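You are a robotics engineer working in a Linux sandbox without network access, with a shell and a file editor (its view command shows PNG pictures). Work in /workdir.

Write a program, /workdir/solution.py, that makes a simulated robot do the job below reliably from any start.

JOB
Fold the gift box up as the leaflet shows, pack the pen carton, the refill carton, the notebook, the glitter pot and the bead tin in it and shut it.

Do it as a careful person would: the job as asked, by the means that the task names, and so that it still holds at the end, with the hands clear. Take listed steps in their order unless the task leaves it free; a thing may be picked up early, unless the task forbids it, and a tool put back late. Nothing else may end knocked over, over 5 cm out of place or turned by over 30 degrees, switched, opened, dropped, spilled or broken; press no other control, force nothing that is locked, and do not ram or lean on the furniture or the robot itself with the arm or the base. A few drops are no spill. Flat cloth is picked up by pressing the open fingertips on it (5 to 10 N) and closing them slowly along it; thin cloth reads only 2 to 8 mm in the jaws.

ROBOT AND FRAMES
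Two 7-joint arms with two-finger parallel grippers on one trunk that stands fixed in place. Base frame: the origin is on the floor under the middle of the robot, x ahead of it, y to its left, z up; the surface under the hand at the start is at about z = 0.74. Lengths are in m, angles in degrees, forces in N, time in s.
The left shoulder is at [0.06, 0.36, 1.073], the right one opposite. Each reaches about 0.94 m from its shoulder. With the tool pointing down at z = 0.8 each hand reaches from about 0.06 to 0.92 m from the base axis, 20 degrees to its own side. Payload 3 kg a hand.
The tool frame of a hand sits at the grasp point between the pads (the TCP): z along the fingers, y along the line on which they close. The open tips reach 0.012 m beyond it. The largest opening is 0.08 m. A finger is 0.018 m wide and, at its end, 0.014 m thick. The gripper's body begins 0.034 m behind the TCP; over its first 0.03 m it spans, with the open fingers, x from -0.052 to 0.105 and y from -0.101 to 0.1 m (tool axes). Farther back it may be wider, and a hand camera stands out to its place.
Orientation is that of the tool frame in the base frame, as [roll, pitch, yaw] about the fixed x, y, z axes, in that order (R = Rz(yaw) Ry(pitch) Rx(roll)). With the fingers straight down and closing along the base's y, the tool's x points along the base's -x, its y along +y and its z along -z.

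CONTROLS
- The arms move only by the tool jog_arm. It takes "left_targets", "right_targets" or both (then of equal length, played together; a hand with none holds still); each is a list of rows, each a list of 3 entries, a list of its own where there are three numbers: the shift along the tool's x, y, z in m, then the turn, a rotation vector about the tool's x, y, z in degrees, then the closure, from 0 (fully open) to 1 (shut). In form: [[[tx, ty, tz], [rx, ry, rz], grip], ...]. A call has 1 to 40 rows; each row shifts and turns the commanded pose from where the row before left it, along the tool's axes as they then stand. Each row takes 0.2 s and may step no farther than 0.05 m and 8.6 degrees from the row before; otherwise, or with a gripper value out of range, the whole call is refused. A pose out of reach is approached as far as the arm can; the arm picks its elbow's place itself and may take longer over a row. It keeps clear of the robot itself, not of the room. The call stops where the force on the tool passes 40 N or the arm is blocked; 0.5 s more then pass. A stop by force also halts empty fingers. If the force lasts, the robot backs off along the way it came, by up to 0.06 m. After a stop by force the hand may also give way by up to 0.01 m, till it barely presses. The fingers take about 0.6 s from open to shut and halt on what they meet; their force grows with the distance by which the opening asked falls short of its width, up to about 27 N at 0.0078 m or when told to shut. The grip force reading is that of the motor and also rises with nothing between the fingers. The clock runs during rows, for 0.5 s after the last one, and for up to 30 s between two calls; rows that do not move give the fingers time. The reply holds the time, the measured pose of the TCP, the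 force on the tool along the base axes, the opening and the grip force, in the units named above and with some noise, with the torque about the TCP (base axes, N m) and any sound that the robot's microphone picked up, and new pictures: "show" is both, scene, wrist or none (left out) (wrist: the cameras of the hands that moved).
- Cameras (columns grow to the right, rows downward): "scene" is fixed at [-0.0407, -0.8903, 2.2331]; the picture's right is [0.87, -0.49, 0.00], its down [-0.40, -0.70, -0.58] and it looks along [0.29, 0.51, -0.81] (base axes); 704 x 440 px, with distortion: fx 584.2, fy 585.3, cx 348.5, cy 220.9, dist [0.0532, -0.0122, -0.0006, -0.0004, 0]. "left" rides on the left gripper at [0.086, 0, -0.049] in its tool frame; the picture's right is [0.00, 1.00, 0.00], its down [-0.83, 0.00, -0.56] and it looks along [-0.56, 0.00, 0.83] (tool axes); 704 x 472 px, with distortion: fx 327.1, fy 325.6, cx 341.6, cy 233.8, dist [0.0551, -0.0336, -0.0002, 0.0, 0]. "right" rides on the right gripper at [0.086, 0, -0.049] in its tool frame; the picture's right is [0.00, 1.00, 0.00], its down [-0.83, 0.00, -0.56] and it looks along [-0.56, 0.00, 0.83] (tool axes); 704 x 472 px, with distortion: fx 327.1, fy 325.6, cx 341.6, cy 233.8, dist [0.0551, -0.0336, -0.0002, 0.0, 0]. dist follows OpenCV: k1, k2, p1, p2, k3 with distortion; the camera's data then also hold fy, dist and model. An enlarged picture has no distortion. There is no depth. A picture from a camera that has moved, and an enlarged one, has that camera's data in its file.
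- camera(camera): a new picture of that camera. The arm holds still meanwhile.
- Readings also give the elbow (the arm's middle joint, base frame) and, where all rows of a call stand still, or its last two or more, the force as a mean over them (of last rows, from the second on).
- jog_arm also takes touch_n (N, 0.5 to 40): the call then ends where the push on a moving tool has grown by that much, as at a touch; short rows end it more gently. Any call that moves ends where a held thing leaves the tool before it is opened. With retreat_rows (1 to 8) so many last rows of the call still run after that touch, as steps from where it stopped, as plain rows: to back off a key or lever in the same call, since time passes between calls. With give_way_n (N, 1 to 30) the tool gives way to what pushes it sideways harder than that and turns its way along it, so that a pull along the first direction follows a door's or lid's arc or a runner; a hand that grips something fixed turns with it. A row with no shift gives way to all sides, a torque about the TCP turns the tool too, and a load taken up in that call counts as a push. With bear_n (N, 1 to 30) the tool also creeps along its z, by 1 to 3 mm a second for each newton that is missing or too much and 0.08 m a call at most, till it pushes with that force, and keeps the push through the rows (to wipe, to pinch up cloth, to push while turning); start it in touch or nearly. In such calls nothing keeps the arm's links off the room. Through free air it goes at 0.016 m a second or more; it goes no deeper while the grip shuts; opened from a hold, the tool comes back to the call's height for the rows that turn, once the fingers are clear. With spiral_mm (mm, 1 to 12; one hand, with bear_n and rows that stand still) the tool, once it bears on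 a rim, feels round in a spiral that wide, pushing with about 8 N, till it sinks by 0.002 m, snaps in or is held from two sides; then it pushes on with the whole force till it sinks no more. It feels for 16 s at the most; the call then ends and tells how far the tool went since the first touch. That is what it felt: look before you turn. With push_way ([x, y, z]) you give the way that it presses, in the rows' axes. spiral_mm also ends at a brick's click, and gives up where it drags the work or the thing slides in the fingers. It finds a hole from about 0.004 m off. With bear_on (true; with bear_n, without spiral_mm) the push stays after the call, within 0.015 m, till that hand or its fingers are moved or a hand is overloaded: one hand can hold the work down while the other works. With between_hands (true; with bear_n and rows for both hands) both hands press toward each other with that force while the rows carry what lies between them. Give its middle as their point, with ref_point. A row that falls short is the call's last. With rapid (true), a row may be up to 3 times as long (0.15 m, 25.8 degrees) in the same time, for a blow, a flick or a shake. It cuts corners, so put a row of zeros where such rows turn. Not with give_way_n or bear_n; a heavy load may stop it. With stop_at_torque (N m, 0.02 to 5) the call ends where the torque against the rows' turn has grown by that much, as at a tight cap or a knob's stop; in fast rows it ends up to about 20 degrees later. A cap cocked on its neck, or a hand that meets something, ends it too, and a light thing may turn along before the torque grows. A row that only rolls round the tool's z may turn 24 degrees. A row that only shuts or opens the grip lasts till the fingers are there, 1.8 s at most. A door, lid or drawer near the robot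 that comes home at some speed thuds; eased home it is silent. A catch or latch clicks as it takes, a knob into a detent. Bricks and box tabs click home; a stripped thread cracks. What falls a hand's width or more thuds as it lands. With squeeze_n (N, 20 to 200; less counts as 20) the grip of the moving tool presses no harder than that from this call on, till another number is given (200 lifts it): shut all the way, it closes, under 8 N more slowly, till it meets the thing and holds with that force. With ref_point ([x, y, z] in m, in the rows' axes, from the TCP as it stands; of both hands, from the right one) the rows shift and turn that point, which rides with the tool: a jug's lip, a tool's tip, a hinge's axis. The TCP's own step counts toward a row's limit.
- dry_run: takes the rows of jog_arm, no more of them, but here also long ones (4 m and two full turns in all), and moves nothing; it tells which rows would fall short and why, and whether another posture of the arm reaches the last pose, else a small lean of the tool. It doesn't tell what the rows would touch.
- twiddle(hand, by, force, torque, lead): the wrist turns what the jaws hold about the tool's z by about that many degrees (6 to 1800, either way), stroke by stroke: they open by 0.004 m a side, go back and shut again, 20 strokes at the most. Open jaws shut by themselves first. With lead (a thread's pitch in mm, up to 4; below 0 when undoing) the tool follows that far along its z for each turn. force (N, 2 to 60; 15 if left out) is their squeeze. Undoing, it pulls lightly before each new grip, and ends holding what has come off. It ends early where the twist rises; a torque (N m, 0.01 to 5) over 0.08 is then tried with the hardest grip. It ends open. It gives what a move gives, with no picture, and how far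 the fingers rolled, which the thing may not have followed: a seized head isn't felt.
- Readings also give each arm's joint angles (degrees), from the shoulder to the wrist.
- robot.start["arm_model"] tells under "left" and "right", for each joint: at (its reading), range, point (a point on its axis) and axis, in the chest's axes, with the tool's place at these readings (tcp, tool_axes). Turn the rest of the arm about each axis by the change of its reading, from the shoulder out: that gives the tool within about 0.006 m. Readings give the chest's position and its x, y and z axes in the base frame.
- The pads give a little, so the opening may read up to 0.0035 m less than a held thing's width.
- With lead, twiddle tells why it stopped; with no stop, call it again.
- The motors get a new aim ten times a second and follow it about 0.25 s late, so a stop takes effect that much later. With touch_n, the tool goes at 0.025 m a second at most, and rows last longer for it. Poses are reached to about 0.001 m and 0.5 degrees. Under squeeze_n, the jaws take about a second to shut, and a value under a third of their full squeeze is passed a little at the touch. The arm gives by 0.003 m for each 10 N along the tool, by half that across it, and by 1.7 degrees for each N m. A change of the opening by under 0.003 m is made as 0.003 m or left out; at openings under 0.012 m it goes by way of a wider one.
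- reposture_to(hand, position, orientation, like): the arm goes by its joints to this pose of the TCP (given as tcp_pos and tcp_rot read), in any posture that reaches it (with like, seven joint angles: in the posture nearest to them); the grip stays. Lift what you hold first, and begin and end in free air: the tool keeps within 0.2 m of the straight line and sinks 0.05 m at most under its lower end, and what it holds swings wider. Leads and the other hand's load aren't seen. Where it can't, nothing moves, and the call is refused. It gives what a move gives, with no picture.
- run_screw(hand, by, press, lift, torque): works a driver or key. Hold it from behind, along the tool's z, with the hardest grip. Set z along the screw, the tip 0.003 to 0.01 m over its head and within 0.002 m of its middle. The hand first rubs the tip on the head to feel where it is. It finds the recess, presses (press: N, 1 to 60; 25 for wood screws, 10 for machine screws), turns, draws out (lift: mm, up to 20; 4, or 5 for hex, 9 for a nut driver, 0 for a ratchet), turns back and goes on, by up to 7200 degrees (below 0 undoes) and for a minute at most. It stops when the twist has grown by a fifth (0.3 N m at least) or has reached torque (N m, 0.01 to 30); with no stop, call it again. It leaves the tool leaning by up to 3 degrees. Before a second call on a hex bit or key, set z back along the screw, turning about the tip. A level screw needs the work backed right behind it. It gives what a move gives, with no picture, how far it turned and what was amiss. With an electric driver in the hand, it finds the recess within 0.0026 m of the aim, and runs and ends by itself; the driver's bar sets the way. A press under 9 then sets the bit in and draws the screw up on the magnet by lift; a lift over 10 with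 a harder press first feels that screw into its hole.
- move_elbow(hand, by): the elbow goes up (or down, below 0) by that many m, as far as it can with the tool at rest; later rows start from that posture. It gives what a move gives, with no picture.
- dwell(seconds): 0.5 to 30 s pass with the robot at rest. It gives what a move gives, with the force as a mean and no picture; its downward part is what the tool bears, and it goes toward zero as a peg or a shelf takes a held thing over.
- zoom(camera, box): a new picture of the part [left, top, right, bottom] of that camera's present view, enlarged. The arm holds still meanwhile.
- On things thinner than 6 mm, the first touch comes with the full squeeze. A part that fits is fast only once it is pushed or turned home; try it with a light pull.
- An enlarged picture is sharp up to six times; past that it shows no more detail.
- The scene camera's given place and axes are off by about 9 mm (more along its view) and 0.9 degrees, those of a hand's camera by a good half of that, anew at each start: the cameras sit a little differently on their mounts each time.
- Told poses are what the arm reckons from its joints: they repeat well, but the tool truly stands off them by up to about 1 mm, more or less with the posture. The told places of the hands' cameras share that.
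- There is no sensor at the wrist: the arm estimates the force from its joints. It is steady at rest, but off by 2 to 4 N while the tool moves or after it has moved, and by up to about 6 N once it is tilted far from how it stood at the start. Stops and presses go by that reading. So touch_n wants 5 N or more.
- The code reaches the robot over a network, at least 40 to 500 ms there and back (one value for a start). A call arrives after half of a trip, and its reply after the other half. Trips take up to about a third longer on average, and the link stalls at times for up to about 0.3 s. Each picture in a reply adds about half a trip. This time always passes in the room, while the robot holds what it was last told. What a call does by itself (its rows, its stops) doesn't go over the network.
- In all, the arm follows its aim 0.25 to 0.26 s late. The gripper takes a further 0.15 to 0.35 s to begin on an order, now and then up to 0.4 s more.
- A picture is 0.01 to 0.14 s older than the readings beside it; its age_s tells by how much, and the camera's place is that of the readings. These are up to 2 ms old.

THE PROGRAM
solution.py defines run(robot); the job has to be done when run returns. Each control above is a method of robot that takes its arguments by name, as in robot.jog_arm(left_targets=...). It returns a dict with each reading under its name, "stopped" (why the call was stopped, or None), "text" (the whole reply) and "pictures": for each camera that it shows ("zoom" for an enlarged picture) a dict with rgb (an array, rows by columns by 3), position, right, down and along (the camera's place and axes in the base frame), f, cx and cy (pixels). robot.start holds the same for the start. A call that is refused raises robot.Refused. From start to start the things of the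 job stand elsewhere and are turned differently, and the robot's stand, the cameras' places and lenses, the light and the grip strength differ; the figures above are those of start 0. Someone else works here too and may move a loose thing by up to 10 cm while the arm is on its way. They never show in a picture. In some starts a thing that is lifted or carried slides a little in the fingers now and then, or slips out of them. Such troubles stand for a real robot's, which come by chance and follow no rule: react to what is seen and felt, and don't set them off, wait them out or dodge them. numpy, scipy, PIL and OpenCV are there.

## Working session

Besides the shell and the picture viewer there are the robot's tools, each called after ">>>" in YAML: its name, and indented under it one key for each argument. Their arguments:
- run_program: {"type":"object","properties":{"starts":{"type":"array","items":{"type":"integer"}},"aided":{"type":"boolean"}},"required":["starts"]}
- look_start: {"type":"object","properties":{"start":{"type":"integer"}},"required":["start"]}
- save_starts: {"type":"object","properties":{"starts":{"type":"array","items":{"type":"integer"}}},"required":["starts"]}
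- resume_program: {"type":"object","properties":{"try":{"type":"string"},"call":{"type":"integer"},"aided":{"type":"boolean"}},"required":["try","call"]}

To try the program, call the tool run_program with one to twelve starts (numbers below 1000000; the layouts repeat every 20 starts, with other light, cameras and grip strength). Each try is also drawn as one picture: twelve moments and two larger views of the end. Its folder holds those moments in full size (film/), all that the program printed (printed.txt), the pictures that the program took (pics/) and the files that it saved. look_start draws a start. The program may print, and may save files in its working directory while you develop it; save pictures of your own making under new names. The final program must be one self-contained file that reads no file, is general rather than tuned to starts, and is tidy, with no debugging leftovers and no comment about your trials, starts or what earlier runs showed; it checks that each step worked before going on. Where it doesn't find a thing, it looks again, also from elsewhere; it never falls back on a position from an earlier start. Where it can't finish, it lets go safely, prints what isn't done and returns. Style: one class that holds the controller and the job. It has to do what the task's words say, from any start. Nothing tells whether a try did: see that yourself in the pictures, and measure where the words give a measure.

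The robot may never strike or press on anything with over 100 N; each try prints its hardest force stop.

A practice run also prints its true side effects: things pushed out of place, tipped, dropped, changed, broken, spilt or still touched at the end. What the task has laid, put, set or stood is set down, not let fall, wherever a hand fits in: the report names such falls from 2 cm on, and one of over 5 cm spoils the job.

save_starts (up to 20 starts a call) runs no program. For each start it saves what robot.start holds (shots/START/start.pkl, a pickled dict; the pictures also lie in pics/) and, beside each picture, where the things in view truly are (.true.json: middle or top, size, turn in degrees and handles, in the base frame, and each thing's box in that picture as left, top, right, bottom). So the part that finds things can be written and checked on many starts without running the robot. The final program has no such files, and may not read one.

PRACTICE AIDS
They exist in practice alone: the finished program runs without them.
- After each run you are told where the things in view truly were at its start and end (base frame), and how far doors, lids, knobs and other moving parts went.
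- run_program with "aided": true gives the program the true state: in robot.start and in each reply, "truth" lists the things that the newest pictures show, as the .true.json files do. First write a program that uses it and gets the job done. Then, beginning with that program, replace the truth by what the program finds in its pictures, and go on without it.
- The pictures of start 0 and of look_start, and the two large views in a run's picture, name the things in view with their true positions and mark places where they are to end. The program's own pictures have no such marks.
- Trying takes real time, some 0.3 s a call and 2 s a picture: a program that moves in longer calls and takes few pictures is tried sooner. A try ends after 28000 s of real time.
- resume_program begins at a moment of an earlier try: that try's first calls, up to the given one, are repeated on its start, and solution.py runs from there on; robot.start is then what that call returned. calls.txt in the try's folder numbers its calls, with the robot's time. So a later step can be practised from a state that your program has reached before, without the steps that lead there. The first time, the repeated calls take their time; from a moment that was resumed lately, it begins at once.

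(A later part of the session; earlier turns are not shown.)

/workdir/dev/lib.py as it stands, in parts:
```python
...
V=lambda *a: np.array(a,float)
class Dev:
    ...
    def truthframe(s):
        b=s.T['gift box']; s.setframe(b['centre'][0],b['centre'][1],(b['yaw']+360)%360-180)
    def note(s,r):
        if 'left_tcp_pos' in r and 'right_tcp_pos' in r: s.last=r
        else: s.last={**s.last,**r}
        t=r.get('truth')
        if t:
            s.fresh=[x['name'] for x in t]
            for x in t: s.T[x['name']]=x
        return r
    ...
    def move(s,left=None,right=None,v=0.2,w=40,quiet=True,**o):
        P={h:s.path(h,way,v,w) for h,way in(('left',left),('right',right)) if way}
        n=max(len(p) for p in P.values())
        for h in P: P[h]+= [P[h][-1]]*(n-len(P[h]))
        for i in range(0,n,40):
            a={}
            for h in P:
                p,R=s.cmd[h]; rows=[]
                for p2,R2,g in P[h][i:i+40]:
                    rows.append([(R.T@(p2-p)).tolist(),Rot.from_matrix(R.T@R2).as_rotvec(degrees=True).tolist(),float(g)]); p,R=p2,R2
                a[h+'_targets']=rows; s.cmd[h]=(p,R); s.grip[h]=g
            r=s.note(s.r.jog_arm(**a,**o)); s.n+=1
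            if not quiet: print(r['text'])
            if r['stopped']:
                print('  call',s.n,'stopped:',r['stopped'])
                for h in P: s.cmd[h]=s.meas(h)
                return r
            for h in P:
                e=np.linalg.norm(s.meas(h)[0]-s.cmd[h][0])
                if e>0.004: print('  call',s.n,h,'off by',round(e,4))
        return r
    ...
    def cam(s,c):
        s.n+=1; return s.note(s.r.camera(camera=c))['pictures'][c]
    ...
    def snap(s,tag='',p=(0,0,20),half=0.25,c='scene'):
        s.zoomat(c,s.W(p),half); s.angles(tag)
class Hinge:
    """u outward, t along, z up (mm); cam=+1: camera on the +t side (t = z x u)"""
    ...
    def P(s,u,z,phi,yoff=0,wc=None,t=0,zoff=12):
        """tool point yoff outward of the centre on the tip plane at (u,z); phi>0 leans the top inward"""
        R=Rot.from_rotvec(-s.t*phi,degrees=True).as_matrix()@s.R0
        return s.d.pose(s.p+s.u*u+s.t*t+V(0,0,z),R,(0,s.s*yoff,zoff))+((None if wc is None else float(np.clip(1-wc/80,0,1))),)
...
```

```bash
cd /workdir; cat > dev/f4.py <<'EOF'
def U(a): return V(np.cos(np.radians(a)),np.sin(np.radians(a)))
def N(a): return U(a+90)
def edge(L,th): return V(0,1.45)+L*U(th)-1.45*N(th)
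def loaded(H,tip,phi,wc,F=(0,0),at=None,M=0,t=0):
    """tip: middle of the tip plane (u,z); F: force of the hand on the work at point at"""
    F=V(*F); tcp=tip+12*N(phi); at=tip if at is None else at
    dp=0.15*(F@U(phi))*U(phi)+0.35*(F@N(phi))*N(phi)
    r=(at-tcp)/1000; dphi=1.7*(r[0]*F[1]-r[1]*F[0]+M)
    return H.P(*(tcp+dp),phi+dphi,0,wc,t=t,zoff=0)
def foot(ub,phi):
    """inner tip corner of finger B standing on the card, rolling from its pad corner onto its heel"""
    if phi<5.7: return V(ub,2.9)
    return V(ub-13,2.9)+13*U(phi)-1.3*N(phi)
def stick(L,ub,h,phi,lo):
    B=foot(ub,phi)
    for th in np.arange(lo,phi+90,0.1):
        if (edge(L,th)-B)@N(phi)>=h: break
    return th,(edge(L,th)-B)@U(phi)
def lever(H,L,th0,thmax=112,press=16,pmax=34,dbg=0,short=2.0):
    d=H.d; mv=lambda way,**o:d.move(**{H.h:way},**o)
    first=th0<3; E=edge(L,th0)
    ph0=-1.8 if first else 0.
    ub=E[0]-80
    def st(ub,phi,w,wc,V_,up=0,Hh=0,M=0):
        B=foot(ub,phi)+V(0,up); return loaded(H,B+w/2*U(phi),phi,wc,(-Hh,-V_),B-(13*U(phi) if phi>5.7 else 0),M)
    mv([st(ub+6,ph0,80,80,0,45),st(ub+6,ph0,80,80,0,5)])
    if first:
        mv([st(ub+6,ph0-0.8,80,80,0,0.6)],v=0.015); mv([st(ub-1.5,ph0-0.8,80,80,1,0.7)],v=0.015)
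    else: mv([st(ub+6,ph0,80,80,0,1.2),st(ub-1.5,ph0,80,80,0,1.2)],v=0.02)
    if dbg: H.st('met')
    H.p=H.p-H.u*1.5
    mv([st(ub,ph0,80,80,press)],v=0.015)
    wc=76.4
    mv([st(ub,ph0,79.4,wc,press)]*3)
    if dbg: H.st('squeeze')
    w0=d.last[H.h+'_width']*1000; ub+=(80-w0)*0.5
    h=(E-foot(ub,ph0))@N(ph0); th=th0; w=w0; way=[]; plan=[]
    off=w0-(E-foot(ub,ph0))@U(ph0)
    for phi in np.arange(ph0+0.5,pmax,0.25):
        th,w=stick(L,ub,h,phi,th)
        if th-phi>60 or th>thmax: break
        plan.append((th,phi,w+off))
    th,phi,w=plan[-1]
    if th-phi>50:
        for t2 in np.arange(th+0.5,thmax,0.5):
            p2=min(pmax-4,phi+(t2-th)*0.2) if phi<pmax-4 else phi
            plan.append((t2,p2,(edge(L,t2)-foot(ub,p2))@U(p2)+off))
    rows=[plan[0]]
    for q in plan[1:]:
        if abs(q[1]-rows[-1][1])>=1.5 or abs(q[2]-rows[-1][2])>=1.0 or q is plan[-1]: rows.append(q)
    nxt=th0+dbg
    for i,(th,phi,w) in enumerate(rows):
        M=0.07+0.002*th
        need=short if th-phi<45 else short+1.5
        if rows[min(i+1,len(rows)-1)][2]-wc<need: wc-=3.1
        way.append(st(ub,phi,w,wc,press,Hh=3,M=M))
        if dbg and th>=nxt or i==len(rows)-1:
            r=mv(way,v=0.1,w=20); way=[]; nxt+=dbg
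            if dbg: H.st(f'{th:.0f} phi {phi:.0f} wc {wc:.1f} w {w:.1f}')
            if r['stopped']: break
    mv([st(ub,phi,w,wc,5)],v=0.02)
    w2=min(80,w+30)
    mv([st(ub,phi,w,w2,2),st(ub,phi,(w+w2)/2,w2,0,1),st(ub,phi,w2,w2,0,3),st(ub+3,phi,w2,w2,0,10)],v=0.1)
    mv([st(ub+12,phi,80,80,0,45),st(ub+12,0,80,80,0,70)]); H.st('up')
def crease(H,L,th0,thmax=172,press=11,dbg=0,hold=0):
    d=H.d; mv=lambda way,**o:d.move(**{H.h:way},**o)
    top=lambda th: V(0,1.45)+L*U(th)+1.45*N(th)*(1 if th<90 else -1)
    T=top(th0); ahead=5
    mv([loaded(H,T+V(-ahead,25),0,0),loaded(H,T+V(-ahead,8),0,0)])
    mv([loaded(H,T+V(-ahead,-12),0,0)],touch_n=5); 
    if dbg: H.st('touch')
    way=[]; nxt=th0+dbg
    for th in np.arange(th0,thmax+1,3.):
        M=min(0.005*(th-th0),0.04+0.002*th); s,c=np.sin(np.radians(th)),np.cos(np.radians(th))
        Hh=float(np.clip((M/(L/1000)+press*c)/max(s,0.3),-3,8))
        p=V(0,1.45)+L*U(th)+V(-ahead,1.45*abs(c))
        way.append(loaded(H,p,0,0,(-Hh,-press)))
        if dbg and th>=nxt or th+3>thmax:
            r=mv(way,v=0.1); way=[]; nxt+=dbg
            if dbg: H.st(f'{th:.0f}')
    if hold: d.note(d.r.dwell(seconds=hold))
    mv([loaded(H,V(0,1.45)+(L+1)*U(th)+V(-ahead,3),0,0) for th in np.arange(thmax-8,100,-8.)]+[loaded(H,V(-ahead-8,L+25),0,0)],v=0.1); H.st('up')
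def park(d):
    d.move(left=[(V(0.3,0.5,1.1),d.cmd['left'][1])],v=0.25)
EOF
cat dev/f4.py - <<'EOF' | sh dev/mk.sh
def run(robot):
    d=Dev(robot)
    L=47.5
    def hinge(): 
        d.truthframe(); return Hinge(d,'right',(-91.5,0),(-1,0),1,'right side')
    H=hinge()
    d.move(right=[H.P(10,120,0)]); d.cam('right')
    ang=lambda: d.T['gift box right side']['now']
    for k in range(4):
        H=hinge()
        if ang()>55: break
        lever(H,L,ang(),dbg=15)
    H=hinge()
    crease(H,L,ang(),dbg=20)
    d.snap('end',(-91,0,20),0.15)
EOF
```

```text
(no output)
```

>>> run_program:
  starts: [10]
  aided: true

```text
start 10: the program ran to its end; ended at 115 s after 60 calls; force stops 0; side effects: none; picture: runs/020_start10/film.png
truly, at the start (base frame, m): gift box middle [0.576, -0.201, 0.741], turned 178.0 degrees; pen carton middle [0.607, 0.142, 0.768], turned -171.0 degrees; gift box inside top [0.576, -0.203, 0.743], turned 178.0 degrees; refill carton middle [0.606, 0.2, 0.766], turned -168.0 degrees; notebook middle [0.625, 0.298, 0.766], turned -165.0 degrees; glitter pot middle [0.539, 0.256, 0.767], turned -169.0 degrees; bead tin middle [0.524, 0.329, 0.767], turned -169.0 degrees; gift box left side middle [0.692, -0.205, 0.741], turned to 0.0 degrees (shut 90.0, open 0.0); gift box left front ear middle [0.696, -0.083, 0.741], turned to -0.0 degrees (shut 90.0, open 0.0); gift box front wall middle [0.581, -0.08, 0.741], turned to -0.0 degrees (shut 90.0, open 0.0); gift box wall top middle [0.582, -0.053, 0.741], turned to -0.0 degrees (shut 90.0, open 0.0); gift box inner wall middle [0.582, -0.026, 0.741], turned to 0.0 degrees (shut 90.0, open 0.0); gift box leaflet middle [0.902, -0.201, 0.873], turned -90.0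 degrees; gift box left back ear middle [0.688, -0.325, 0.741], turned to 0.0 degrees (shut 90.0, open 0.0); gift box back wall middle [0.572, -0.322, 0.741], turned to -0.0 degrees (shut 90.0, open 0.0); order board middle [0.587, 0.245, 0.749], turned -169.0 degrees
truly, at the end (base frame, m): gift box middle [0.638, -0.207, 0.742], turned 174.0 degrees; pen carton middle [0.607, 0.142, 0.768], turned -171.0 degrees; gift box inside top [0.638, -0.209, 0.743], turned 174.0 degrees; refill carton middle [0.606, 0.2, 0.766], turned -168.0 degrees; notebook middle [0.625, 0.298, 0.766], turned -165.0 degrees; glitter pot middle [0.539, 0.256, 0.767], turned -169.0 degrees; bead tin middle [0.524, 0.329, 0.767], turned -169.0 degrees; gift box right side middle [0.535, -0.196, 0.762], turned to 59.8 degrees (shut 90.0, open 0.0); gift box right back ear middle [0.522, -0.315, 0.762], turned to 0.0 degrees (shut 90.0, open 0.0); gift box right front ear middle [0.548, -0.074, 0.762], turned to 0.1 degrees (shut 90.0, open 0.0); gift box back wall middle [0.625, -0.327, 0.742], turned to -0.0 degrees (shut 90.0, open 0.0); gift box front wall middle [0.651, -0.087, 0.742], turned to 0.2 degrees (shut 90.0, open 0.0); gift box wall top middle [0.654, -0.06, 0.742], turned to -0.0 degrees (shut 90.0, open 0.0); gift box inner wall middle [0.657, -0.033, 0.742], turned to -0.0 degrees (shut 90.0, open 0.0); gift box left side middle [0.753, -0.219, 0.742], turned to 0.4 degrees (shut 90.0, open 0.0); gift box left back ear middle [0.74, -0.339, 0.742], turned to 0.3 degrees (shut 90.0, open 0.0)
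truly, parts that move: gift box left side turns from 90 (shut) to 0 (open) degrees: 0 at the start, 0 to 0.4 on the way, 0.4 at the end; gift box left front ear turns from 90 (shut) to 0 (open) degrees: -0 at the start, -0 to -0 on the way, -0 at the end; gift box front wall turns from 90 (shut) to 0 (open) degrees: -0 at the start, -0 to 0.3 on the way, 0.2 at the end; gift box wall top turns from 90 (shut) to 0 (open) degrees: -0 at the start, -0 to -0 on the way, -0 at the end; gift box inner wall turns from 90 (shut) to 0 (open) degrees: 0 at the start, 0 to 0 on the way, -0 at the end; gift box left back ear turns from 90 (shut) to 0 (open) degrees: 0 at the start, 0 to 0.4 on the way, 0.3 at the end; gift box back wall turns from 90 (shut) to 0 (open) degrees: -0 at the start, -0 to 0.2 on the way, -0 at the end; gift box right side turns from 90 (shut) to 0 (open) degrees: 0 at the start, 0 to 125.5 on the way, 59.8 at the end
 8.1] w 65.7 f 5.3 F [ 3.2 14.4] ang 56.0 box [3. 0. 1.] 0.0 0
  call 35 right off by 0.0052
70 phi 31 wc 57.8 w 63.2 n 35 A [19.1 41.1] B [-32.    9.8] w 59.9 f 4.6 F [ 2.8 16.3] ang 68.8 box [3. 0. 1.] 0.0 0
  call 36 right off by 0.0047
75 phi 34 wc 57.8 w 60.5 n 36 A [15.8 42.4] B [-32.5   9.9] w 58.2 f 0.1 F [ 2.8 13.8] ang 73.3 box [3. 0. 1.] 0.0 0
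up n 39 A [58.8 72.3] B [-21.2  72.5] w 80.0 f 0.2 F [ 0.2 -0.5] ang 37.5 box [18. -1.  1.] -1.0 0
met n 41 A [37.3  4.2] B [-42.7   4.4] w 80.0 f 0.1 F [-1.2 -0.4] ang 37.5 box [0. 0. 1.] 0.0 0
  call 42 right off by 0.0057
  call 43 right off by 0.0057
squeeze n 43 A [34.6  2.6] B [-41.2   3. ] w 75.8 f 0.0 F [-0.1 12.3] ang 37.5 box [0. 0. 1.] 0.0 0
  call 44 right off by 0.0058
54 phi 8 wc 64.0 w 70.5 n 44 A [25.2 11.9] B [-38.3   3.7] w 64.0 f 1.1 F [-1.4  9.5] ang 57.1 box [-2. -0.  1.] 0.0 0
  call 45 right off by 0.0051
69 phi 13 wc 57.8 w 63.4 n 45 A [18.5 17.8] B [-38.5   4.8] w 58.5 f 0.7 F [0.8 9.2] ang 73.2 box [-2. -0.  1.] 0.0 0
  call 46 right off by 0.005
83 phi 17 wc 48.5 w 54.8 n 46 A [ 8.3 20. ] B [-38.1   5.8] w 48.5 f 1.3 F [ 1.9 12.4] ang 92.1 box [-2. -0.  1.] 0.0 0
  call 47 right off by 0.0048
99 phi 20 wc 39.2 w 44.2 n 47 A [-0.7 20.3] B [-37.8   6.6] w 39.6 f 0.2 F [ 3.  12.9] ang 107.9 box [-2. -0.  1.] 0.0 0
  call 48 right off by 0.0053
112 phi 23 wc 29.9 w 34.7 n 48 A [-10.   19.8] B [-37.9   7.8] w 30.4 f 2.1 F [ 3.6 14.3] ang 125.5 box [0. 0. 1.] 0.0 0
up n 51 A [52.4 72.8] B [-27.6  73. ] w 80.0 f 0.0 F [-0.2 -1. ] ang 68.3 box [12. -0.  1.] -1.0 0
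  call 53 stopped: stopped in row 1 (right hand): the force on the tool changed by as much as was asked; the commanded pose now lies on the row's line, as far along as the tool got
touch n 53 A [11.7 46.5] B [11.7 46.5] w 0.0 f 18.0 F [0.6 0.7] ang 67.4 box [1. 0. 1.] 0.0 0
89 n 54 A [-5.3 45.2] B [-5.3 45.2] w 0.0 f 17.4 F [ 0.1 -0.6] ang 59.8 box [10. -1.  2.] -1.0 0
110 n 55 A [-21.3  42.7] B [-21.3  42.7] w 0.0 f 17.7 F [-0.2  0.6] ang 59.8 box [10. -1.  2.] -1.0 0
128 n 56 A [-34.5  36.3] B [-34.5  36.3] w 0.0 f 18.3 F [-0.7 -1. ] ang 59.8 box [10. -1.  2.] -1.0 0
149 n 57 A [-45.5  23.4] B [-45.5  23.4] w 0.0 f 17.5 F [ 0.4 -1. ] ang 59.8 box [10. -1.  2.] -1.0 0
170 n 58 A [-51.8   7.4] B [-51.8   7.4] w 0.0 f 17.6 F [-0.5 -0.2] ang 59.8 box [10. -1.  2.] -1.0 0
up n 59 A [-13.3  72.5] B [-13.3  72.5] w 0.0 f 17.9 F [ 0.3 -1. ] ang 59.8 box [10. -1.  2.] -1.0 0
end n 60 box [10. -1.  2.] -1.0 tilt 0 {'right side': 59.8}
```

```bash
cd /workdir; grep -v 'off by' runs/020_start10/printed.txt | head -24
```

```text
met n 5 A [46.   0.8] B [-33.9   3.6] w 80.0 f 0.0 F [2.9 5.4] ang -0.0 box [ 2. -1.  2.] 0.0 0
squeeze n 7 A [45.4  0.7] B [-33.5   3.1] w 78.9 f 5.6 F [ 5.5 15.2] ang 0.0 box [4. 0. 1.] 0.0 0
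16 phi 8 wc 73.3 w 77.9 n 8 A [43.6 13. ] B [-33.5   3.6] w 77.7 f 11.7 F [ 2.2 10.5] ang 14.6 box [4. 0. 1.] 0.0 0
32 phi 15 wc 70.2 w 75.4 n 9 A [35.3 24.7] B [-32.3   6. ] w 70.1 f 0.1 F [-1.1 11.7] ang 6.2 box [3. 0. 1.] 0.0 0
46 phi 23 wc 67.1 w 71.5 n 10 A [28.6 33. ] B [-31.9   7.5] w 65.7 f 0.1 F [-0.8 12.5] ang 6.2 box [1. 0. 1.] 0.0 0
60 phi 30 wc 60.9 w 66.3 n 11 A [19.6 39.5] B [-31.7   9.3] w 59.5 f 0.0 F [-0.5 10.6] ang 6.2 box [1. 0. 1.] 0.0 0
67 phi 34 wc 60.9 w 63.5 n 12 A [16.5 42.7] B [-32.1   9.6] w 58.8 f 0.0 F [ 1.  12.3] ang 6.2 box [1. 0. 1.] 0.0 0
up n 15 A [59.5 72.9] B [-20.5  73.3] w 80.0 f 0.0 F [-0.2 -0.3] ang 6.3 box [6. 0. 1.] 0.0 0
met n 17 A [44.9  3.6] B [-35.1   3.8] w 80.0 f 0.0 F [-0.4 -0.1] ang 6.2 box [ 3. -1.  1.] -1.0 0
squeeze n 19 A [45.5  2.8] B [-33.7   3. ] w 79.2 f 5.6 F [ 2.4 13.8] ang 6.6 box [ 3. -1.  1.] -1.0 0
23 phi 10 wc 73.3 w 77.4 n 20 A [42.6 16.8] B [-33.5   4.2] w 77.2 f 10.0 F [ 4.4 14.1] ang 23.6 box [3. 0. 1.] -1.0 0
38 phi 17 wc 70.2 w 74.3 n 21 A [35.9 26.5] B [-29.8   6. ] w 68.9 f 0.0 F [ 3.7 14.4] ang 9.7 box [10. -1.  1.] -1.0 0
53 phi 24 wc 64.0 w 69.7 n 22 A [27.9 34.7] B [-30.6   7.7] w 64.4 f 0.1 F [ 2.4 14.3] ang 9.7 box [10. -1.  1.] -1.0 0
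66 phi 32 wc 60.9 w 64.2 n 23 A [19.4 40.6] B [-30.9   9.2] w 59.3 f 0.0 F [ 1.2 12.9] ang 9.7 box [10. -1.  1.] -1.0 0
71 phi 34 wc 57.8 w 62.2 n 24 A [17.  42.9] B [-31.3   9.9] w 58.5 f 0.2 F [ 4. 14.] ang 9.7 box [10. -1.  1.] -1.0 0
up n 27 A [59.8 73.1] B [-20.2  73.1] w 80.0 f 0.0 F [-0.6 -0.6] ang 9.7 box [16. -0.  1.] -1.0 0
met n 29 A [45.8  3.6] B [-34.2   3.8] w 80.0 f 0.0 F [0.1 0.1] ang 9.6 box [2. 0. 1.] 0.0 0
squeeze n 31 A [45.9  2.8] B [-33.7   3.2] w 79.6 f 6.5 F [ 2.7 13.4] ang 9.1 box [3. 0. 1.] 0.0 0
27 phi 10 wc 73.3 w 77.4 n 32 A [42.2 16.7] B [-33.6   4.2] w 76.8 f 8.1 F [ 5.2 13.2] ang 26.7 box [3. 0. 1.] 0.0 0
42 phi 17 wc 70.2 w 73.8 n 33 A [36.2 27.4] B [-33.5   6.4] w 72.8 f 6.0 F [ 3.7 13.1] ang 41.3 box [3. 0. 1.] 0.0 0
57 phi 24 wc 64.0 w 68.7 n 34 A [28.  35.7] B [-31.6   8.1] w 65.7 f 5.3 F [ 3.2 14.4] ang 56.0 box [3. 0. 1.] 0.0 0
70 phi 31 wc 57.8 w 63.2 n 35 A [19.1 41.1] B [-32.    9.8] w 59.9 f 4.6 F [ 2.8 16.3] ang 68.8 box [3. 0. 1.] 0.0 0
75 phi 34 wc 57.8 w 60.5 n 36 A [15.8 42.4] B [-32.5   9.9] w 58.2 f 0.1 F [ 2.8 13.8] ang 73.3 box [3. 0. 1.] 0.0 0
up n 39 A [58.8 72.3] B [-21.2  72.5] w 80.0 f 0.2 F [ 0.2 -0.5] ang 37.5 box [18. -1.  1.] -1.0 0
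```

```bash
cd /workdir; cat > dev/f4.py <<'EOF'
def U(a): return V(np.cos(np.radians(a)),np.sin(np.radians(a)))
def N(a): return U(a+90)
def edge(L,th): return V(0,1.45)+L*U(th)-1.45*N(th)
def loaded(H,tip,phi,wc,F=(0,0),at=None,M=0,t=0):
    """tip: middle of the tip plane (u,z); F: force of the hand on the work at point at"""
    F=V(*F); tcp=tip+12*N(phi); at=tip if at is None else at
    dp=0.15*(F@U(phi))*U(phi)+0.35*(F@N(phi))*N(phi)
    r=(at-tcp)/1000; dphi=1.7*(r[0]*F[1]-r[1]*F[0]+M)
    return H.P(*(tcp+dp),phi+dphi,0,wc,t=t,zoff=0)
def foot(ub,phi):
    """inner tip corner of finger B standing on the card, rolling from its pad corner onto its heel"""
    if phi<5.7: return V(ub,2.9)
    return V(ub-13,2.9)+13*U(phi)+1.3*-N(phi)
def leanmax(w): return np.degrees(np.arctan2(44.7,88-w/2))-3
def stroke(L,th0,thmax):
    E=edge(L,th0); phi=-2.0 if E[1]<14 else 0.
    want=26 if th0<48 else 14
    while True:
        ub=(E@U(phi)-80-foot(0,phi)@U(phi))/U(phi)[0]; h=(E-foot(ub,phi))@N(phi)
        if h<=want or phi>30: break
        phi+=0.25
    ub=max(ub,-L-12); plan=[]; w=80; r=None
    for th in np.arange(th0,thmax+0.01,0.25):
        if r is None and th<90+phi:
            E=edge(L,th)
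            while (E-foot(ub,phi))@N(phi)>h and phi<leanmax(w): phi+=0.05
            if phi>leanmax(w):
                if th-phi<50: break
                phi=leanmax(w)
            w=(E-foot(ub,phi))@U(phi)
        else:
            if r is None: r=L-(E-foot(ub,phi))@N(phi)
            A=edge(r,th)
            if th>145:
                for _ in range(9):
                    phi+=np.degrees((A-w*U(phi)-foot(ub,phi))[1]/(w+10)); ub+=(A-w*U(phi)-foot(ub,phi))[0]
            else:
                for _ in range(9): phi=min(leanmax(w),phi+np.degrees((A-foot(ub,phi))@N(phi)/(w+13)))
                w=(edge(0,th)-foot(ub,phi))@N(th)/(U(phi)@N(th))
        plan.append((th,phi,w,ub))
    rows=[plan[0]]
    for q in plan[1:]:
        if abs(q[1]-rows[-1][1])>=1.5 or abs(q[2]-rows[-1][2])>=1.0 or q is plan[-1]: rows.append(q)
    return rows
def lever(H,L,th0,thmax=175,press=16,dbg=0,hold=0):
    d=H.d; mv=lambda way,**o:d.move(**{H.h:way},**o)
    rows=stroke(L,th0,thmax); _,ph0,w0,ub=rows[0]
    def st(ub,phi,w,wc,V_,up=0,Hh=0,M=0):
        B=foot(ub,phi)+V(0,up); return loaded(H,B+w/2*U(phi),phi,wc,(-Hh,-V_),B-(13*U(phi) if phi>5.7 else 0),M)
    wc=min(80,w0); out=6+25*np.sin(np.radians(max(0,ph0)))*0
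    mv([st(ub+out,ph0,wc,80,0,50),st(ub+out,ph0,wc,80,0,5)])
    low=ph0<0
    mv([st(ub+out,ph0-0.6*low,wc,wc,0,0.6 if low else 1.2)],v=0.015); mv([st(ub-1.5,ph0-0.6*low,wc,wc,1*low,0.7 if low else 1.2)],v=0.015)
    if dbg: H.st('met')
    H.p=H.p-H.u*1.5
    mv([st(ub,ph0,wc,wc,press)],v=0.015)
    wc-=3.3
    mv([st(ub,ph0,w0-0.6,wc,press)]*3)
    if dbg: H.st('squeeze')
    wm=d.last[H.h+'_width']*1000; off=wm-w0; H.p=H.p-H.u*off*0.5
    way=[]; nxt=th0+dbg; done=[]
    for i,(th,phi,w,ub) in enumerate(rows):
        w+=off; M=0.07+0.0017*th
        need=np.interp(th-phi,[35,55,90,120],[1.5,-1,-1,0.5])
        if rows[min(i+1,len(rows)-1)][2]+off-wc<need: wc-=3.1
        way.append(st(ub,phi,w,wc,np.interp(th,[120,160],[press,24]),Hh=3*(th<130),M=M+np.interp(th,[100,160],[0,-0.5])))
        done.append((th,way[-1]))
        if dbg and th>=nxt or i==len(rows)-1:
            r=mv(way,v=0.1,w=20); way=[]; nxt+=dbg
            if dbg: H.st(f'{th:.0f} phi {phi:.0f} wc {wc:.1f} w {w:.1f}')
            if r['stopped']: break
    if hold: d.note(d.r.dwell(seconds=hold))
    rest=max(0.6*(th-14),th0); k=min(i for i,q in enumerate(rows) if q[0]>=min(th,rest+8))
    back=[q[1] for q in done[k:]][::-2]
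    th,phi,w,ub=rows[k]; w+=off; wc=80*(1-done[k][1][2])
    mv(back+[done[k][1],st(ub,phi,w,wc,3)],v=0.1,w=25)
    if dbg: H.st('back')
    w2=min(80,w+24)
    mv([st(ub,phi,w,w2,0,1),st(ub,phi,(w+w2)/2,w2,0,2),st(ub,phi,w2,w2,0,3),st(ub+3,phi,w2,w2,0,10)],v=0.1)
    mv([st(ub+14,phi,80,80,0,45),st(ub+14,0,80,80,0,70)]); H.st('up')
def park(d):
    d.move(left=[(V(0.3,0.5,1.1),d.cmd['left'][1])],v=0.25)
EOF
sed -i "s/if e>0.004: print/if e>0.012: print/" dev/lib.py
cat dev/f4.py - <<'EOF' | sh dev/mk.sh
def run(robot):
    d=Dev(robot)
    L=47.5
    def hinge(): 
        d.truthframe(); return Hinge(d,'right',(-91.5,0),(-1,0),1,'right side')
    H=hinge()
    d.move(right=[H.P(10,120,0)]); d.cam('right')
    ang=lambda: d.T['gift box right side']['now']
    for k in range(5):
        H=hinge(); a=ang()
        if a>85: break
        lever(H,L,a,thmax=26 if a<3 else 125 if a<48 else 177,dbg=25)
    d.snap('end',(-91,0,20),0.15)
EOF
python - <<'EOF'
exec(open('/workdir/solution.py').read())
for L,a,b in((47.5,6,125),(47.5,35,125),(47.5,66,177),(39.5,6,125),(39.5,45,125),(39.5,66,177)):
    r=stroke(L,a,b); print(L,a,len(r),[tuple(np.round(q).astype(int).tolist()) for q in r[::max(1,len(r)//7)]+r[-1:]])
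EOF
```

```text
47.5 6 27 [(6, -2, 80, -33), (14, 3, 80, -33), (22, 7, 78, -33), (32, 12, 77, -33), (40, 17, 74, -33), (50, 21, 72, -33), (58, 25, 68, -33), (66, 29, 65, -33), (72, 32, 62, -33), (76, 35, 60, -33)]
47.5 35 46 [(35, 0, 80, -40), (53, 8, 74, -40), (67, 14, 68, -40), (79, 18, 62, -40), (89, 21, 55, -40), (99, 23, 49, -40), (108, 25, 42, -40), (117, 25, 35, -40), (125, 25, 32, -40)]
47.5 66 63 [(66, 18, 80, -51), (83, 24, 70, -51), (97, 28, 61, -51), (110, 31, 51, -51), (124, 31, 41, -51), (141, 29, 31, -51), (162, 15, 29, -58), (177, 3, 29, -61)]
39.5 6 52 [(6, -2, 80, -41), (30, 9, 77, -41), (54, 19, 70, -41), (72, 26, 63, -41), (87, 31, 56, -41), (100, 32, 48, -41), (111, 30, 40, -41), (122, 29, 33, -41), (125, 29, 32, -41)]
39.5 45 34 [(45, 0, 80, -51), (57, 4, 76, -51), (66, 7, 72, -51), (75, 9, 67, -51), (83, 10, 63, -51), (90, 12, 59, -51), (97, 12, 55, -51), (104, 13, 50, -51), (122, 12, 46, -51), (125, 12, 45, -51)]
39.5 66 51 [(66, 14, 75, -52), (81, 18, 67, -52), (94, 21, 60, -52), (106, 23, 52, -52), (118, 23, 45, -52), (136, 22, 37, -52), (157, 14, 34, -56), (176, 3, 34, -59), (177, 2, 34, -59)]
```

>>> run_program:
  starts: [10]
  aided: true

```text
start 10: the program ran to its end; ended at 88 s after 53 calls; force stops 1, the hardest at 40 N; side effects: none; picture: runs/021_start10/film.png
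truly, at the start (base frame, m): gift box middle [0.576, -0.201, 0.741], turned 178.0 degrees; pen carton middle [0.607, 0.142, 0.768], turned -171.0 degrees; gift box inside top [0.576, -0.203, 0.743], turned 178.0 degrees; refill carton middle [0.606, 0.2, 0.766], turned -168.0 degrees; notebook middle [0.625, 0.298, 0.766], turned -165.0 degrees; glitter pot middle [0.539, 0.256, 0.767], turned -169.0 degrees; bead tin middle [0.524, 0.329, 0.767], turned -169.0 degrees; gift box left side middle [0.692, -0.205, 0.741], turned to 0.0 degrees (shut 90.0, open 0.0); gift box left front ear middle [0.696, -0.083, 0.741], turned to -0.0 degrees (shut 90.0, open 0.0); gift box front wall middle [0.581, -0.08, 0.741], turned to -0.0 degrees (shut 90.0, open 0.0); gift box wall top middle [0.582, -0.053, 0.741], turned to -0.0 degrees (shut 90.0, open 0.0); gift box inner wall middle [0.582, -0.026, 0.741], turned to 0.0 degrees (shut 90.0, open 0.0); gift box leaflet middle [0.902, -0.201, 0.873], turned -90.0 degrees; gift box left back ear middle [0.688, -0.325, 0.741], turned to 0.0 degrees (shut 90.0, open 0.0); gift box back wall middle [0.572, -0.322, 0.741], turned to -0.0 degrees (shut 90.0, open 0.0); order board middle [0.587, 0.245, 0.749], turned -169.0 degrees
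truly, at the end (base frame, m): gift box middle [0.59, -0.202, 0.741], turned 178.0 degrees; pen carton middle [0.607, 0.142, 0.768], turned -171.0 degrees; gift box inside top [0.59, -0.203, 0.743], turned 178.0 degrees; refill carton middle [0.606, 0.2, 0.766], turned -168.0 degrees; notebook middle [0.625, 0.298, 0.766], turned -165.0 degrees; glitter pot middle [0.539, 0.256, 0.767], turned -169.0 degrees; bead tin middle [0.524, 0.329, 0.767], turned -169.0 degrees; gift box right side middle [0.474, -0.197, 0.742], turned to 0.1 degrees (shut 90.0, open 0.0); gift box right back ear middle [0.469, -0.317, 0.742], turned to 0.2 degrees (shut 90.0, open 0.0); gift box right front ear middle [0.479, -0.075, 0.742], turned to 0.0 degrees (shut 90.0, open 0.0); gift box back wall middle [0.585, -0.322, 0.741], turned to 0.0 degrees (shut 90.0, open 0.0); gift box front wall middle [0.595, -0.081, 0.742], turned to 0.0 degrees (shut 90.0, open 0.0); gift box wall top middle [0.596, -0.054, 0.742], turned to -0.0 degrees (shut 90.0, open 0.0); gift box inner wall middle [0.597, -0.027, 0.742], turned to -0.0 degrees (shut 90.0, open 0.0); gift box left side middle [0.705, -0.206, 0.742], turned to 0.1 degrees (shut 90.0, open 0.0); gift box right lid wing middle [0.474, -0.437, 0.742], turned to 0.0 degrees (shut 90.0, open 0.0)
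truly, parts that move: gift box left side turns from 90 (shut) to 0 (open) degrees: 0 at the start, 0 to 0.1 on the way, 0.1 at the end; gift box left front ear turns from 90 (shut) to 0 (open) degrees: -0 at the start, -0 to -0 on the way, -0 at the end; gift box front wall turns from 90 (shut) to 0 (open) degrees: -0 at the start, -0 to -0 on the way, 0 at the end; gift box wall top turns from 90 (shut) to 0 (open) degrees: -0 at the start, -0 to -0 on the way, -0 at the end; gift box inner wall turns from 90 (shut) to 0 (open) degrees: 0 at the start, 0 to 0 on the way, -0 at the end; gift box left back ear turns from 90 (shut) to 0 (open) degrees: 0 at the start, 0 to 0 on the way, 0 at the end; gift box back wall turns from 90 (shut) to 0 (open) degrees: -0 at the start, -0 to -0 on the way, 0 at the end; gift box right side turns from 90 (shut) to 0 (open) degrees: 0 at the start, 0 to 0.1 on the way, 0.1 at the end
 0. 1.] 0.0 0
26 phi 12 wc 73.6 w 77.4 n 18 A [38.3 19.8] B [-33.2   4.7] w 73.1 f 0.0 F [ 0.6 13.9] ang 0.0 box [3. 0. 1.] 0.0 0
26 phi 12 wc 73.6 w 77.3 n 19 A [38.3 20. ] B [-33.2   4.7] w 73.1 f 0.1 F [ 0.3 15.1] ang 0.0 box [3. 0. 1.] 0.0 0
  call 20 stopped: stopped in row 4 (right hand): the force on the tool passed its limit at 40 N (the readings are from after the stop); the commanded pose is now the measured one
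back n 20 A [41.1 15.4] B [-35.2   4.6] w 77.0 f 0.0 F [-0.1  3.8] ang 0.1 box [4. 0. 1.] 0.0 0
up n 22 A [61.2 72.4] B [-18.8  71.6] w 80.0 f 0.0 F [-1.  -1.6] ang 0.1 box [ 3. -1.  2.] 0.0 0
met n 25 A [47.5  0.5] B [-32.5   3.1] w 80.0 f 0.6 F [1.4 4.2] ang -0.0 box [1. 0. 1.] 0.0 0
squeeze n 27 A [46.4  0.6] B [-33.2   2.8] w 79.6 f 6.2 F [ 3.7 17.5] ang 0.0 box [2. 0. 1.] 0.0 0
26 phi 12 wc 73.6 w 77.3 n 28 A [38.5 20.3] B [-32.7   4.5] w 72.9 f 0.1 F [ 1.1 16.4] ang 0.0 box [2. 1. 1.] 0.0 0
26 phi 12 wc 73.6 w 77.2 n 29 A [38.6 20.3] B [-32.7   4.5] w 73.1 f 0.1 F [ 0.6 15.6] ang 0.0 box [2. 1. 1.] 0.0 0
back n 30 A [43.9 14.5] B [-32.5   4.5] w 77.0 f 0.1 F [-1.4  6.2] ang 0.0 box [2. 0. 1.] 0.0 0
up n 32 A [61.7 72.8] B [-18.3  72.2] w 80.0 f 0.0 F [ 0.9 -1.2] ang 0.0 box [2. 0. 1.] 0.0 0
met n 35 A [46.3  0.8] B [-33.7   3.4] w 80.0 f 0.0 F [2.7 5.8] ang 0.0 box [2. 0. 1.] 0.0 0
squeeze n 37 A [47.   0.8] B [-32.6   3. ] w 79.6 f 6.8 F [ 5.5 17.3] ang 0.1 box [2. 0. 1.] 0.0 0
26 phi 12 wc 73.6 w 77.3 n 38 A [39.1 20.4] B [-32.5   4.7] w 73.3 f 0.1 F [-1.6 15. ] ang 0.0 box [2. 0. 1.] 0.0 0
26 phi 12 wc 73.6 w 77.2 n 39 A [38.7 20.6] B [-32.4   4.8] w 72.9 f 0.1 F [ 0.2 15.4] ang 0.0 box [2. 0. 1.] 0.0 0
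back n 40 A [44.  14.2] B [-32.2   4.4] w 76.8 f 0.0 F [-0.9  6.1] ang 0.0 box [2. 0. 1.] 0.0 0
up n 42 A [61.6 72.7] B [-18.   72.1] w 79.6 f 0.0 F [-0.9 -0.5] ang 0.1 box [2. 0. 1.] 0.0 0
met n 45 A [48.3  0.8] B [-31.7   3.4] w 80.0 f 1.4 F [5.6 6.2] ang 0.1 box [2. 0. 1.] 0.0 0
squeeze n 47 A [47.3  0.7] B [-31.4   2.9] w 78.7 f 0.0 F [ 5.9 15.5] ang 0.1 box [3. 0. 1.] 0.0 0
26 phi 12 wc 73.6 w 76.4 n 48 A [38.5 19.8] B [-32.3   4.6] w 72.4 f 0.0 F [ 1.2 15.1] ang 0.1 box [3. 1. 1.] 0.0 0
26 phi 12 wc 73.6 w 76.3 n 49 A [38.3 20.4] B [-32.2   4.6] w 72.3 f 0.0 F [ 1.7 15.5] ang 0.1 box [3. 1. 1.] 0.0 0
back n 50 A [41.4 13.6] B [-31.7   4.4] w 73.7 f 0.9 F [-1.9  5.8] ang 0.1 box [3. 1. 1.] 0.0 0
up n 52 A [61.3 72.1] B [-18.2  70.9] w 79.6 f 0.0 F [ 0.4 -0.8] ang 0.1 box [4. 0. 1.] 0.0 0
end n 53 box [4. 0. 1.] 0.0 tilt 0 {}
```

```bash
cd /workdir; head -12 runs/021_start10/printed.txt
```

```text
met n 5 A [47.2  0.8] B [-32.8   3.8] w 80.0 f 0.0 F [3.7 3.7] ang -0.0 box [1. 0. 2.] 0.0 0
squeeze n 7 A [46.2  0.8] B [-33.5   3. ] w 79.7 f 7.0 F [ 5.8 14.9] ang 0.0 box [3. 0. 1.] 0.0 0
26 phi 12 wc 73.6 w 77.4 n 8 A [38.5 20. ] B [-33.4   4.7] w 73.5 f 0.0 F [-0.8 13.1] ang 0.0 box [3. 0. 1.] 0.0 0
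26 phi 12 wc 73.6 w 77.3 n 9 A [38.5 19.9] B [-33.4   4.8] w 73.5 f 0.0 F [-0.9 13. ] ang 0.0 box [3. 0. 1.] 0.0 0
back n 10 A [42.9 13.8] B [-32.9   4.4] w 76.4 f 0.2 F [-0.5  5.2] ang 0.0 box [2. 0. 1.] 0.0 0
up n 12 A [61.  72.3] B [-19.   72.5] w 80.0 f 0.1 F [-0.7  0.8] ang 0.1 box [3. 0. 2.] 0.0 0
met n 15 A [47.9  0.7] B [-32.    3.7] w 80.0 f 0.6 F [6.8 6. ] ang 0.1 box [0. 0. 2.] 0.0 0
squeeze n 17 A [46.7  0.8] B [-33.   3.] w 79.7 f 6.9 F [ 5.9 17.5] ang 0.1 box [2. 0. 1.] 0.0 0
26 phi 12 wc 73.6 w 77.4 n 18 A [38.3 19.8] B [-33.2   4.7] w 73.1 f 0.0 F [ 0.6 13.9] ang 0.0 box [3. 0. 1.] 0.0 0
26 phi 12 wc 73.6 w 77.3 n 19 A [38.3 20. ] B [-33.2   4.7] w 73.1 f 0.1 F [ 0.3 15.1] ang 0.0 box [3. 0. 1.] 0.0 0
  call 20 stopped: stopped in row 4 (right hand): the force on the tool passed its limit at 40 N (the readings are from after the stop); the commanded pose is now the measured one
back n 20 A [41.1 15.4] B [-35.2   4.6] w 77.0 f 0.0 F [-0.1  3.8] ang 0.1 box [4. 0. 1.] 0.0 0
```

```bash
cd /workdir; python - <<'EOF'
s=open('dev/f4.py').read()
a=s.index("    low=ph0<0"); b=s.index("    way=[]; nxt=th0+dbg")
s=s[:a]+'''    low=ph0<0
    mv([st(ub+out,ph0-0.3*low,wc,wc,0,0.8 if low else 1.2)],v=0.015); mv([st(ub-1.5,ph0-0.3*low,wc,wc,0,0.8 if low else 1.2)],v=0.015)
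    if dbg: H.st('met')
    H.p=H.p-H.u*1.5
    mv([st(ub,ph0,wc,wc,press)],v=0.015)
    wc-=4.2
    mv([st(ub,ph0,w0-0.8,wc,press)]*3)
    if dbg: H.st('squeeze')
    if th0<3:
        for k in range(3):
            mv([st(ub,ph0+0.6*k+j*0.2,w0-0.8,wc,press,Hh=1.5) for j in (1,2,3)]); H.st('ease')
        rows=[q for q in rows if q[1]>ph0+2.2]
    wm=d.last[H.h+'_width']*1000; off=wm-w0; H.p=H.p-H.u*off*0.5
'''+s[b:]
s=s.replace("way.append(st(ub,phi,w,wc,np.interp","way.append(st(ub,phi,w,wc,np.interp")
s+='''
FLAPS={'right side':((-91.5,0),(-1,0),1,47.5),'left side':((91.5,0),(1,0),-1,47.5),
 'right lid wing':((-87,-245),(-1,0),1,39.5),'left lid wing':((87,-245),(1,0),-1,39.5),'lid flap':((0,-327.6),(0,-1),-1,40.1),'inner wall':((0,151.2),(0,1),1,45.3)}
def hinge(d,name,hand='right'):
    d.truthframe(); p,u,c,L=FLAPS[name]; return Hinge(d,hand,p,u,c,name),L
def ang(d,name): return d.T['gift box '+name]['now']
'''
open('dev/f4.py','w').write(s)
EOF
cat dev/f4.py - <<'EOF' | sh dev/mk.sh
def run(robot):
    d=Dev(robot); park(d)
    for name in ('right side','left side','right lid wing','lid flap'):
        print(name)
        H,L=hinge(d,name)
        d.move(right=[H.P(0,170,0)]); d.cam('right')
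        H,L=hinge(d,name)
        lever(H,L,0,thmax=26,dbg=30)
        d.move(right=[H.P(0,170,0)])
EOF
```

```text
(no output)
```

>>> run_program:
  starts: [10]
  aided: true

```text
start 10: the program ran to its end; ended at 105 s after 61 calls; force stops 1, the hardest at 40 N; side effects: none; picture: runs/022_start10/film.png
truly, at the start (base frame, m): gift box middle [0.576, -0.201, 0.741], turned 178.0 degrees; pen carton middle [0.607, 0.142, 0.768], turned -171.0 degrees; gift box inside top [0.576, -0.203, 0.743], turned 178.0 degrees; refill carton middle [0.606, 0.2, 0.766], turned -168.0 degrees; notebook middle [0.625, 0.298, 0.766], turned -165.0 degrees; glitter pot middle [0.539, 0.256, 0.767], turned -169.0 degrees; bead tin middle [0.524, 0.329, 0.767], turned -169.0 degrees; gift box left side middle [0.692, -0.205, 0.741], turned to 0.0 degrees (shut 90.0, open 0.0); gift box left front ear middle [0.696, -0.083, 0.741], turned to -0.0 degrees (shut 90.0, open 0.0); gift box front wall middle [0.581, -0.08, 0.741], turned to -0.0 degrees (shut 90.0, open 0.0); gift box wall top middle [0.582, -0.053, 0.741], turned to -0.0 degrees (shut 90.0, open 0.0); gift box inner wall middle [0.582, -0.026, 0.741], turned to 0.0 degrees (shut 90.0, open 0.0); gift box leaflet middle [0.902, -0.201, 0.873], turned -90.0 degrees; gift box left back ear middle [0.688, -0.325, 0.741], turned to 0.0 degrees (shut 90.0, open 0.0); gift box back wall middle [0.572, -0.322, 0.741], turned to -0.0 degrees (shut 90.0, open 0.0); order board middle [0.587, 0.245, 0.749], turned -169.0 degrees
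truly, at the end (base frame, m): gift box middle [0.578, -0.199, 0.742], turned 178.0 degrees; pen carton middle [0.607, 0.142, 0.768], turned -171.0 degrees; gift box inside top [0.578, -0.201, 0.743], turned 178.0 degrees; refill carton middle [0.606, 0.2, 0.766], turned -168.0 degrees; notebook middle [0.625, 0.298, 0.766], turned -165.0 degrees; glitter pot middle [0.539, 0.256, 0.767], turned -169.0 degrees; bead tin middle [0.524, 0.329, 0.767], turned -169.0 degrees; gift box lid flap middle [0.567, -0.546, 0.744], turned to 8.2 degrees (shut 90.0, open 0.0); gift box lid middle [0.571, -0.436, 0.741], turned to 0.0 degrees (shut 90.0, open 0.0); gift box right lid wing middle [0.465, -0.435, 0.742], turned to 2.5 degrees (shut 90.0, open 0.0); gift box left lid wing middle [0.676, -0.442, 0.742], turned to 0.1 degrees (shut 90.0, open 0.0); gift box back wall middle [0.574, -0.32, 0.742], turned to -0.0 degrees (shut 90.0, open 0.0); gift box right back ear middle [0.459, -0.316, 0.742], turned to 0.0 degrees (shut 90.0, open 0.0); gift box left back ear middle [0.69, -0.323, 0.742], turned to 0.1 degrees (shut 90.0, open 0.0); gift box right side middle [0.463, -0.196, 0.742], turned to 1.1 degrees (shut 90.0, open 0.0); gift box left side middle [0.694, -0.203, 0.742], turned to 0.1 degrees (shut 90.0, open 0.0)
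truly, parts that move: gift box left side turns from 90 (shut) to 0 (open) degrees: 0 at the start, 0 to 2.7 on the way, 0.1 at the end; gift box left front ear turns from 90 (shut) to 0 (open) degrees: -0 at the start, -0 to -0 on the way, 0 at the end; gift box front wall turns from 90 (shut) to 0 (open) degrees: -0 at the start, -0 to -0 on the way, 0 at the end; gift box wall top turns from 90 (shut) to 0 (open) degrees: -0 at the start, -0 to -0 on the way, -0 at the end; gift box inner wall turns from 90 (shut) to 0 (open) degrees: 0 at the start, 0 to 0 on the way, -0 at the end; gift box left back ear turns from 90 (shut) to 0 (open) degrees: 0 at the start, 0 to 0.1 on the way, 0.1 at the end; gift box back wall turns from 90 (shut) to 0 (open) degrees: -0 at the start, -0.1 to -0 on the way, -0 at the end; gift box right side turns from 90 (shut) to 0 (open) degrees: 0 at the start, 0 to 2 on the way, 1.1 at the end
73.5] w 80.0 f 0.1 F [ 0.1 -0.7] ang 1.0 box [ 3. -1.  1.] 0.0 0
left side
met n 21 A [47.2  1. ] B [-32.7   3.8] w 80.0 f 0.1 F [3.1 1.9] ang 0.0 box [-1. -0.  2.] 0.0 0
squeeze n 23 A [47.7  0.7] B [-31.9   2.9] w 79.6 f 9.8 F [-0.  15.5] ang 0.1 box [-1. -0.  1.] 0.0 0
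ease n 24 A [47.6  1.3] B [-32.    2.9] w 79.6 f 9.7 F [ 2.6 13.5] ang 0.9 box [-1. -0.  1.] 0.0 0
ease n 25 A [47.7  2. ] B [-31.9   3. ] w 79.6 f 9.4 F [ 2.5 12.9] ang 1.7 box [-1. -0.  1.] 0.0 0
ease n 26 A [47.7  2.8] B [-31.9   3. ] w 79.6 f 9.5 F [-0.1 15. ] ang 2.7 box [-1. -0.  1.] 0.0 0
26 phi 12 wc 72.7 w 77.2 n 27 A [40.  20.6] B [-31.2   4.8] w 72.9 f 0.7 F [-3.8 14.8] ang 0.1 box [0. 0. 1.] 0.0 0
back n 28 A [44. 14.] B [-31.1   4.2] w 75.7 f 0.0 F [0.8 8. ] ang 0.1 box [-1. -0.  1.] 0.0 0
up n 30 A [60.9 72. ] B [-18.7  72. ] w 79.6 f 0.0 F [ 0.1 -0.7] ang 0.1 box [-2. -0.  1.] 0.0 0
right lid wing
met n 36 A [39.1  0.7] B [-40.9   3.5] w 80.0 f 0.7 F [3.1 3.8] ang -0.0 box [0. 0. 2.] 0.0 0
squeeze n 38 A [37.9  0.7] B [-41.7   2.9] w 79.6 f 9.6 F [ 3.9 17. ] ang 0.1 box [3. 0. 2.] 0.0 0
ease n 39 A [37.8  0.7] B [-41.8   2.9] w 79.6 f 9.4 F [ 4.5 16.7] ang 0.1 box [3. 0. 2.] 0.0 0
ease n 40 A [37.9  1.1] B [-41.7   2.9] w 79.6 f 9.6 F [ 5.6 16.6] ang 0.6 box [3. 0. 2.] 0.0 0
ease n 41 A [37.8  1.7] B [-41.8   2.9] w 79.6 f 9.3 F [ 5.  16.8] ang 1.7 box [3. 0. 2.] 0.0 0
26 phi 10 wc 75.8 w 77.3 n 42 A [32.3 16.8] B [-41.5   3.9] w 74.9 f 0.0 F [ 0.7 15.2] ang 2.5 box [2. 0. 2.] 0.0 0
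back n 43 A [35.1 10.5] B [-40.5   3.8] w 75.9 f 0.9 F [-2.6  6.6] ang 2.5 box [2. 0. 2.] 0.0 0
up n 45 A [54.  71.4] B [-26.   71.2] w 80.0 f 0.1 F [-0.2 -1.2] ang 2.5 box [2. 0. 2.] 0.0 0
lid flap
met n 51 A [38.6  0.8] B [-41.4   3.6] w 80.0 f 0.0 F [2.9 2.4] ang 0.0 box [-0.  1.  2.] 0.0 0
squeeze n 53 A [39.5  0.6] B [-40.1   2.8] w 79.6 f 9.8 F [ 1.  15.8] ang 0.2 box [-0.  2.  2.] 0.0 0
ease n 54 A [39.5  0.8] B [-40.1   2.8] w 79.6 f 9.6 F [ 3.  16.1] ang 0.4 box [-0.  2.  2.] 0.0 0
ease n 55 A [39.5  1.4] B [-40.1   2.8] w 79.6 f 8.8 F [ 2.7 16.6] ang 1.3 box [-0.  2.  2.] 0.0 0
ease n 56 A [39.4  2.6] B [-40.    3.2] w 79.4 f 9.4 F [ 1.6 15.7] ang 2.6 box [-0.  2.  2.] 0.0 0
26 phi 10 wc 72.7 w 77.1 n 57 A [35.4 17.7] B [-40.5   4.2] w 77.1 f 10.6 F [ 1.7 16.2] ang 24.6 box [-0.  2.  2.] 0.0 0
back n 58 A [37.4 11.7] B [-40.5   4. ] w 78.3 f 5.9 F [0.4 6.7] ang 15.1 box [-0.  2.  2.] 0.0 0
up n 60 A [53.2 71.9] B [-26.8  71.7] w 80.0 f 0.1 F [-0.  -0.6] ang 8.2 box [-1.  3.  2.] 0.0 0
```

```bash
cd /workdir; head -12 runs/022_start10/printed.txt
```

```text
  call 1 stopped: stopped in row 7 (left hand): the force on the tool passed its limit at 40 N (the readings are from after the stop); the commanded pose is now the measured one
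right side
met n 6 A [46.4  0.9] B [-33.6   3.7] w 80.0 f 0.2 F [ 1.2 -0.3] ang -0.0 box [ 2. -1.  2.] 0.0 0
squeeze n 8 A [46.6  0.7] B [-32.7   3.1] w 79.4 f 10.0 F [ 6.1 13.9] ang 0.0 box [ 2. -1.  1.] 0.0 0
ease n 9 A [46.5  1. ] B [-32.9   3. ] w 79.4 f 10.0 F [ 7.  13.5] ang 0.3 box [ 3. -1.  1.] 0.0 0
ease n 10 A [46.5  1.4] B [-32.9   3. ] w 79.4 f 9.5 F [ 6.6 13.5] ang 0.8 box [3. 0. 1.] 0.0 0
ease n 11 A [46.   2.5] B [-33.3   3.1] w 79.3 f 9.7 F [ 5.  12.7] ang 2.0 box [3. 0. 1.] 0.0 0
26 phi 12 wc 72.7 w 76.9 n 12 A [37.8 20.3] B [-32.8   4.9] w 72.2 f 0.0 F [-2.5 12.9] ang 1.0 box [2. 0. 1.] 0.0 0
back n 13 A [43.2 14.2] B [-32.4   4.6] w 76.2 f 0.4 F [-0.7  5.1] ang 1.0 box [2. 0. 1.] 0.0 0
up n 15 A [61.9 73.3] B [-18.1  73.5] w 80.0 f 0.1 F [ 0.1 -0.7] ang 1.0 box [ 3. -1.  1.] 0.0 0
left side
met n 21 A [47.2  1. ] B [-32.7   3.8] w 80.0 f 0.1 F [3.1 1.9] ang 0.0 box [-1. -0.  2.] 0.0 0
```

```bash
cd /workdir; cat dev/f4.py - <<'EOF' | sh dev/mk.sh
def run(robot):
    d=Dev(robot)
    for name in ('right side','left side','right lid wing'):
        print(name)
        H,L=hinge(d,name)
        d.move(right=[H.P(0,170,0)]); d.cam('right')
        H,L=hinge(d,name)
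        lever(H,L,0,thmax=36,dbg=2)
        d.move(right=[H.P(0,170,0)])
    print('\n'*1500)
EOF
```

```text
(no output)
```

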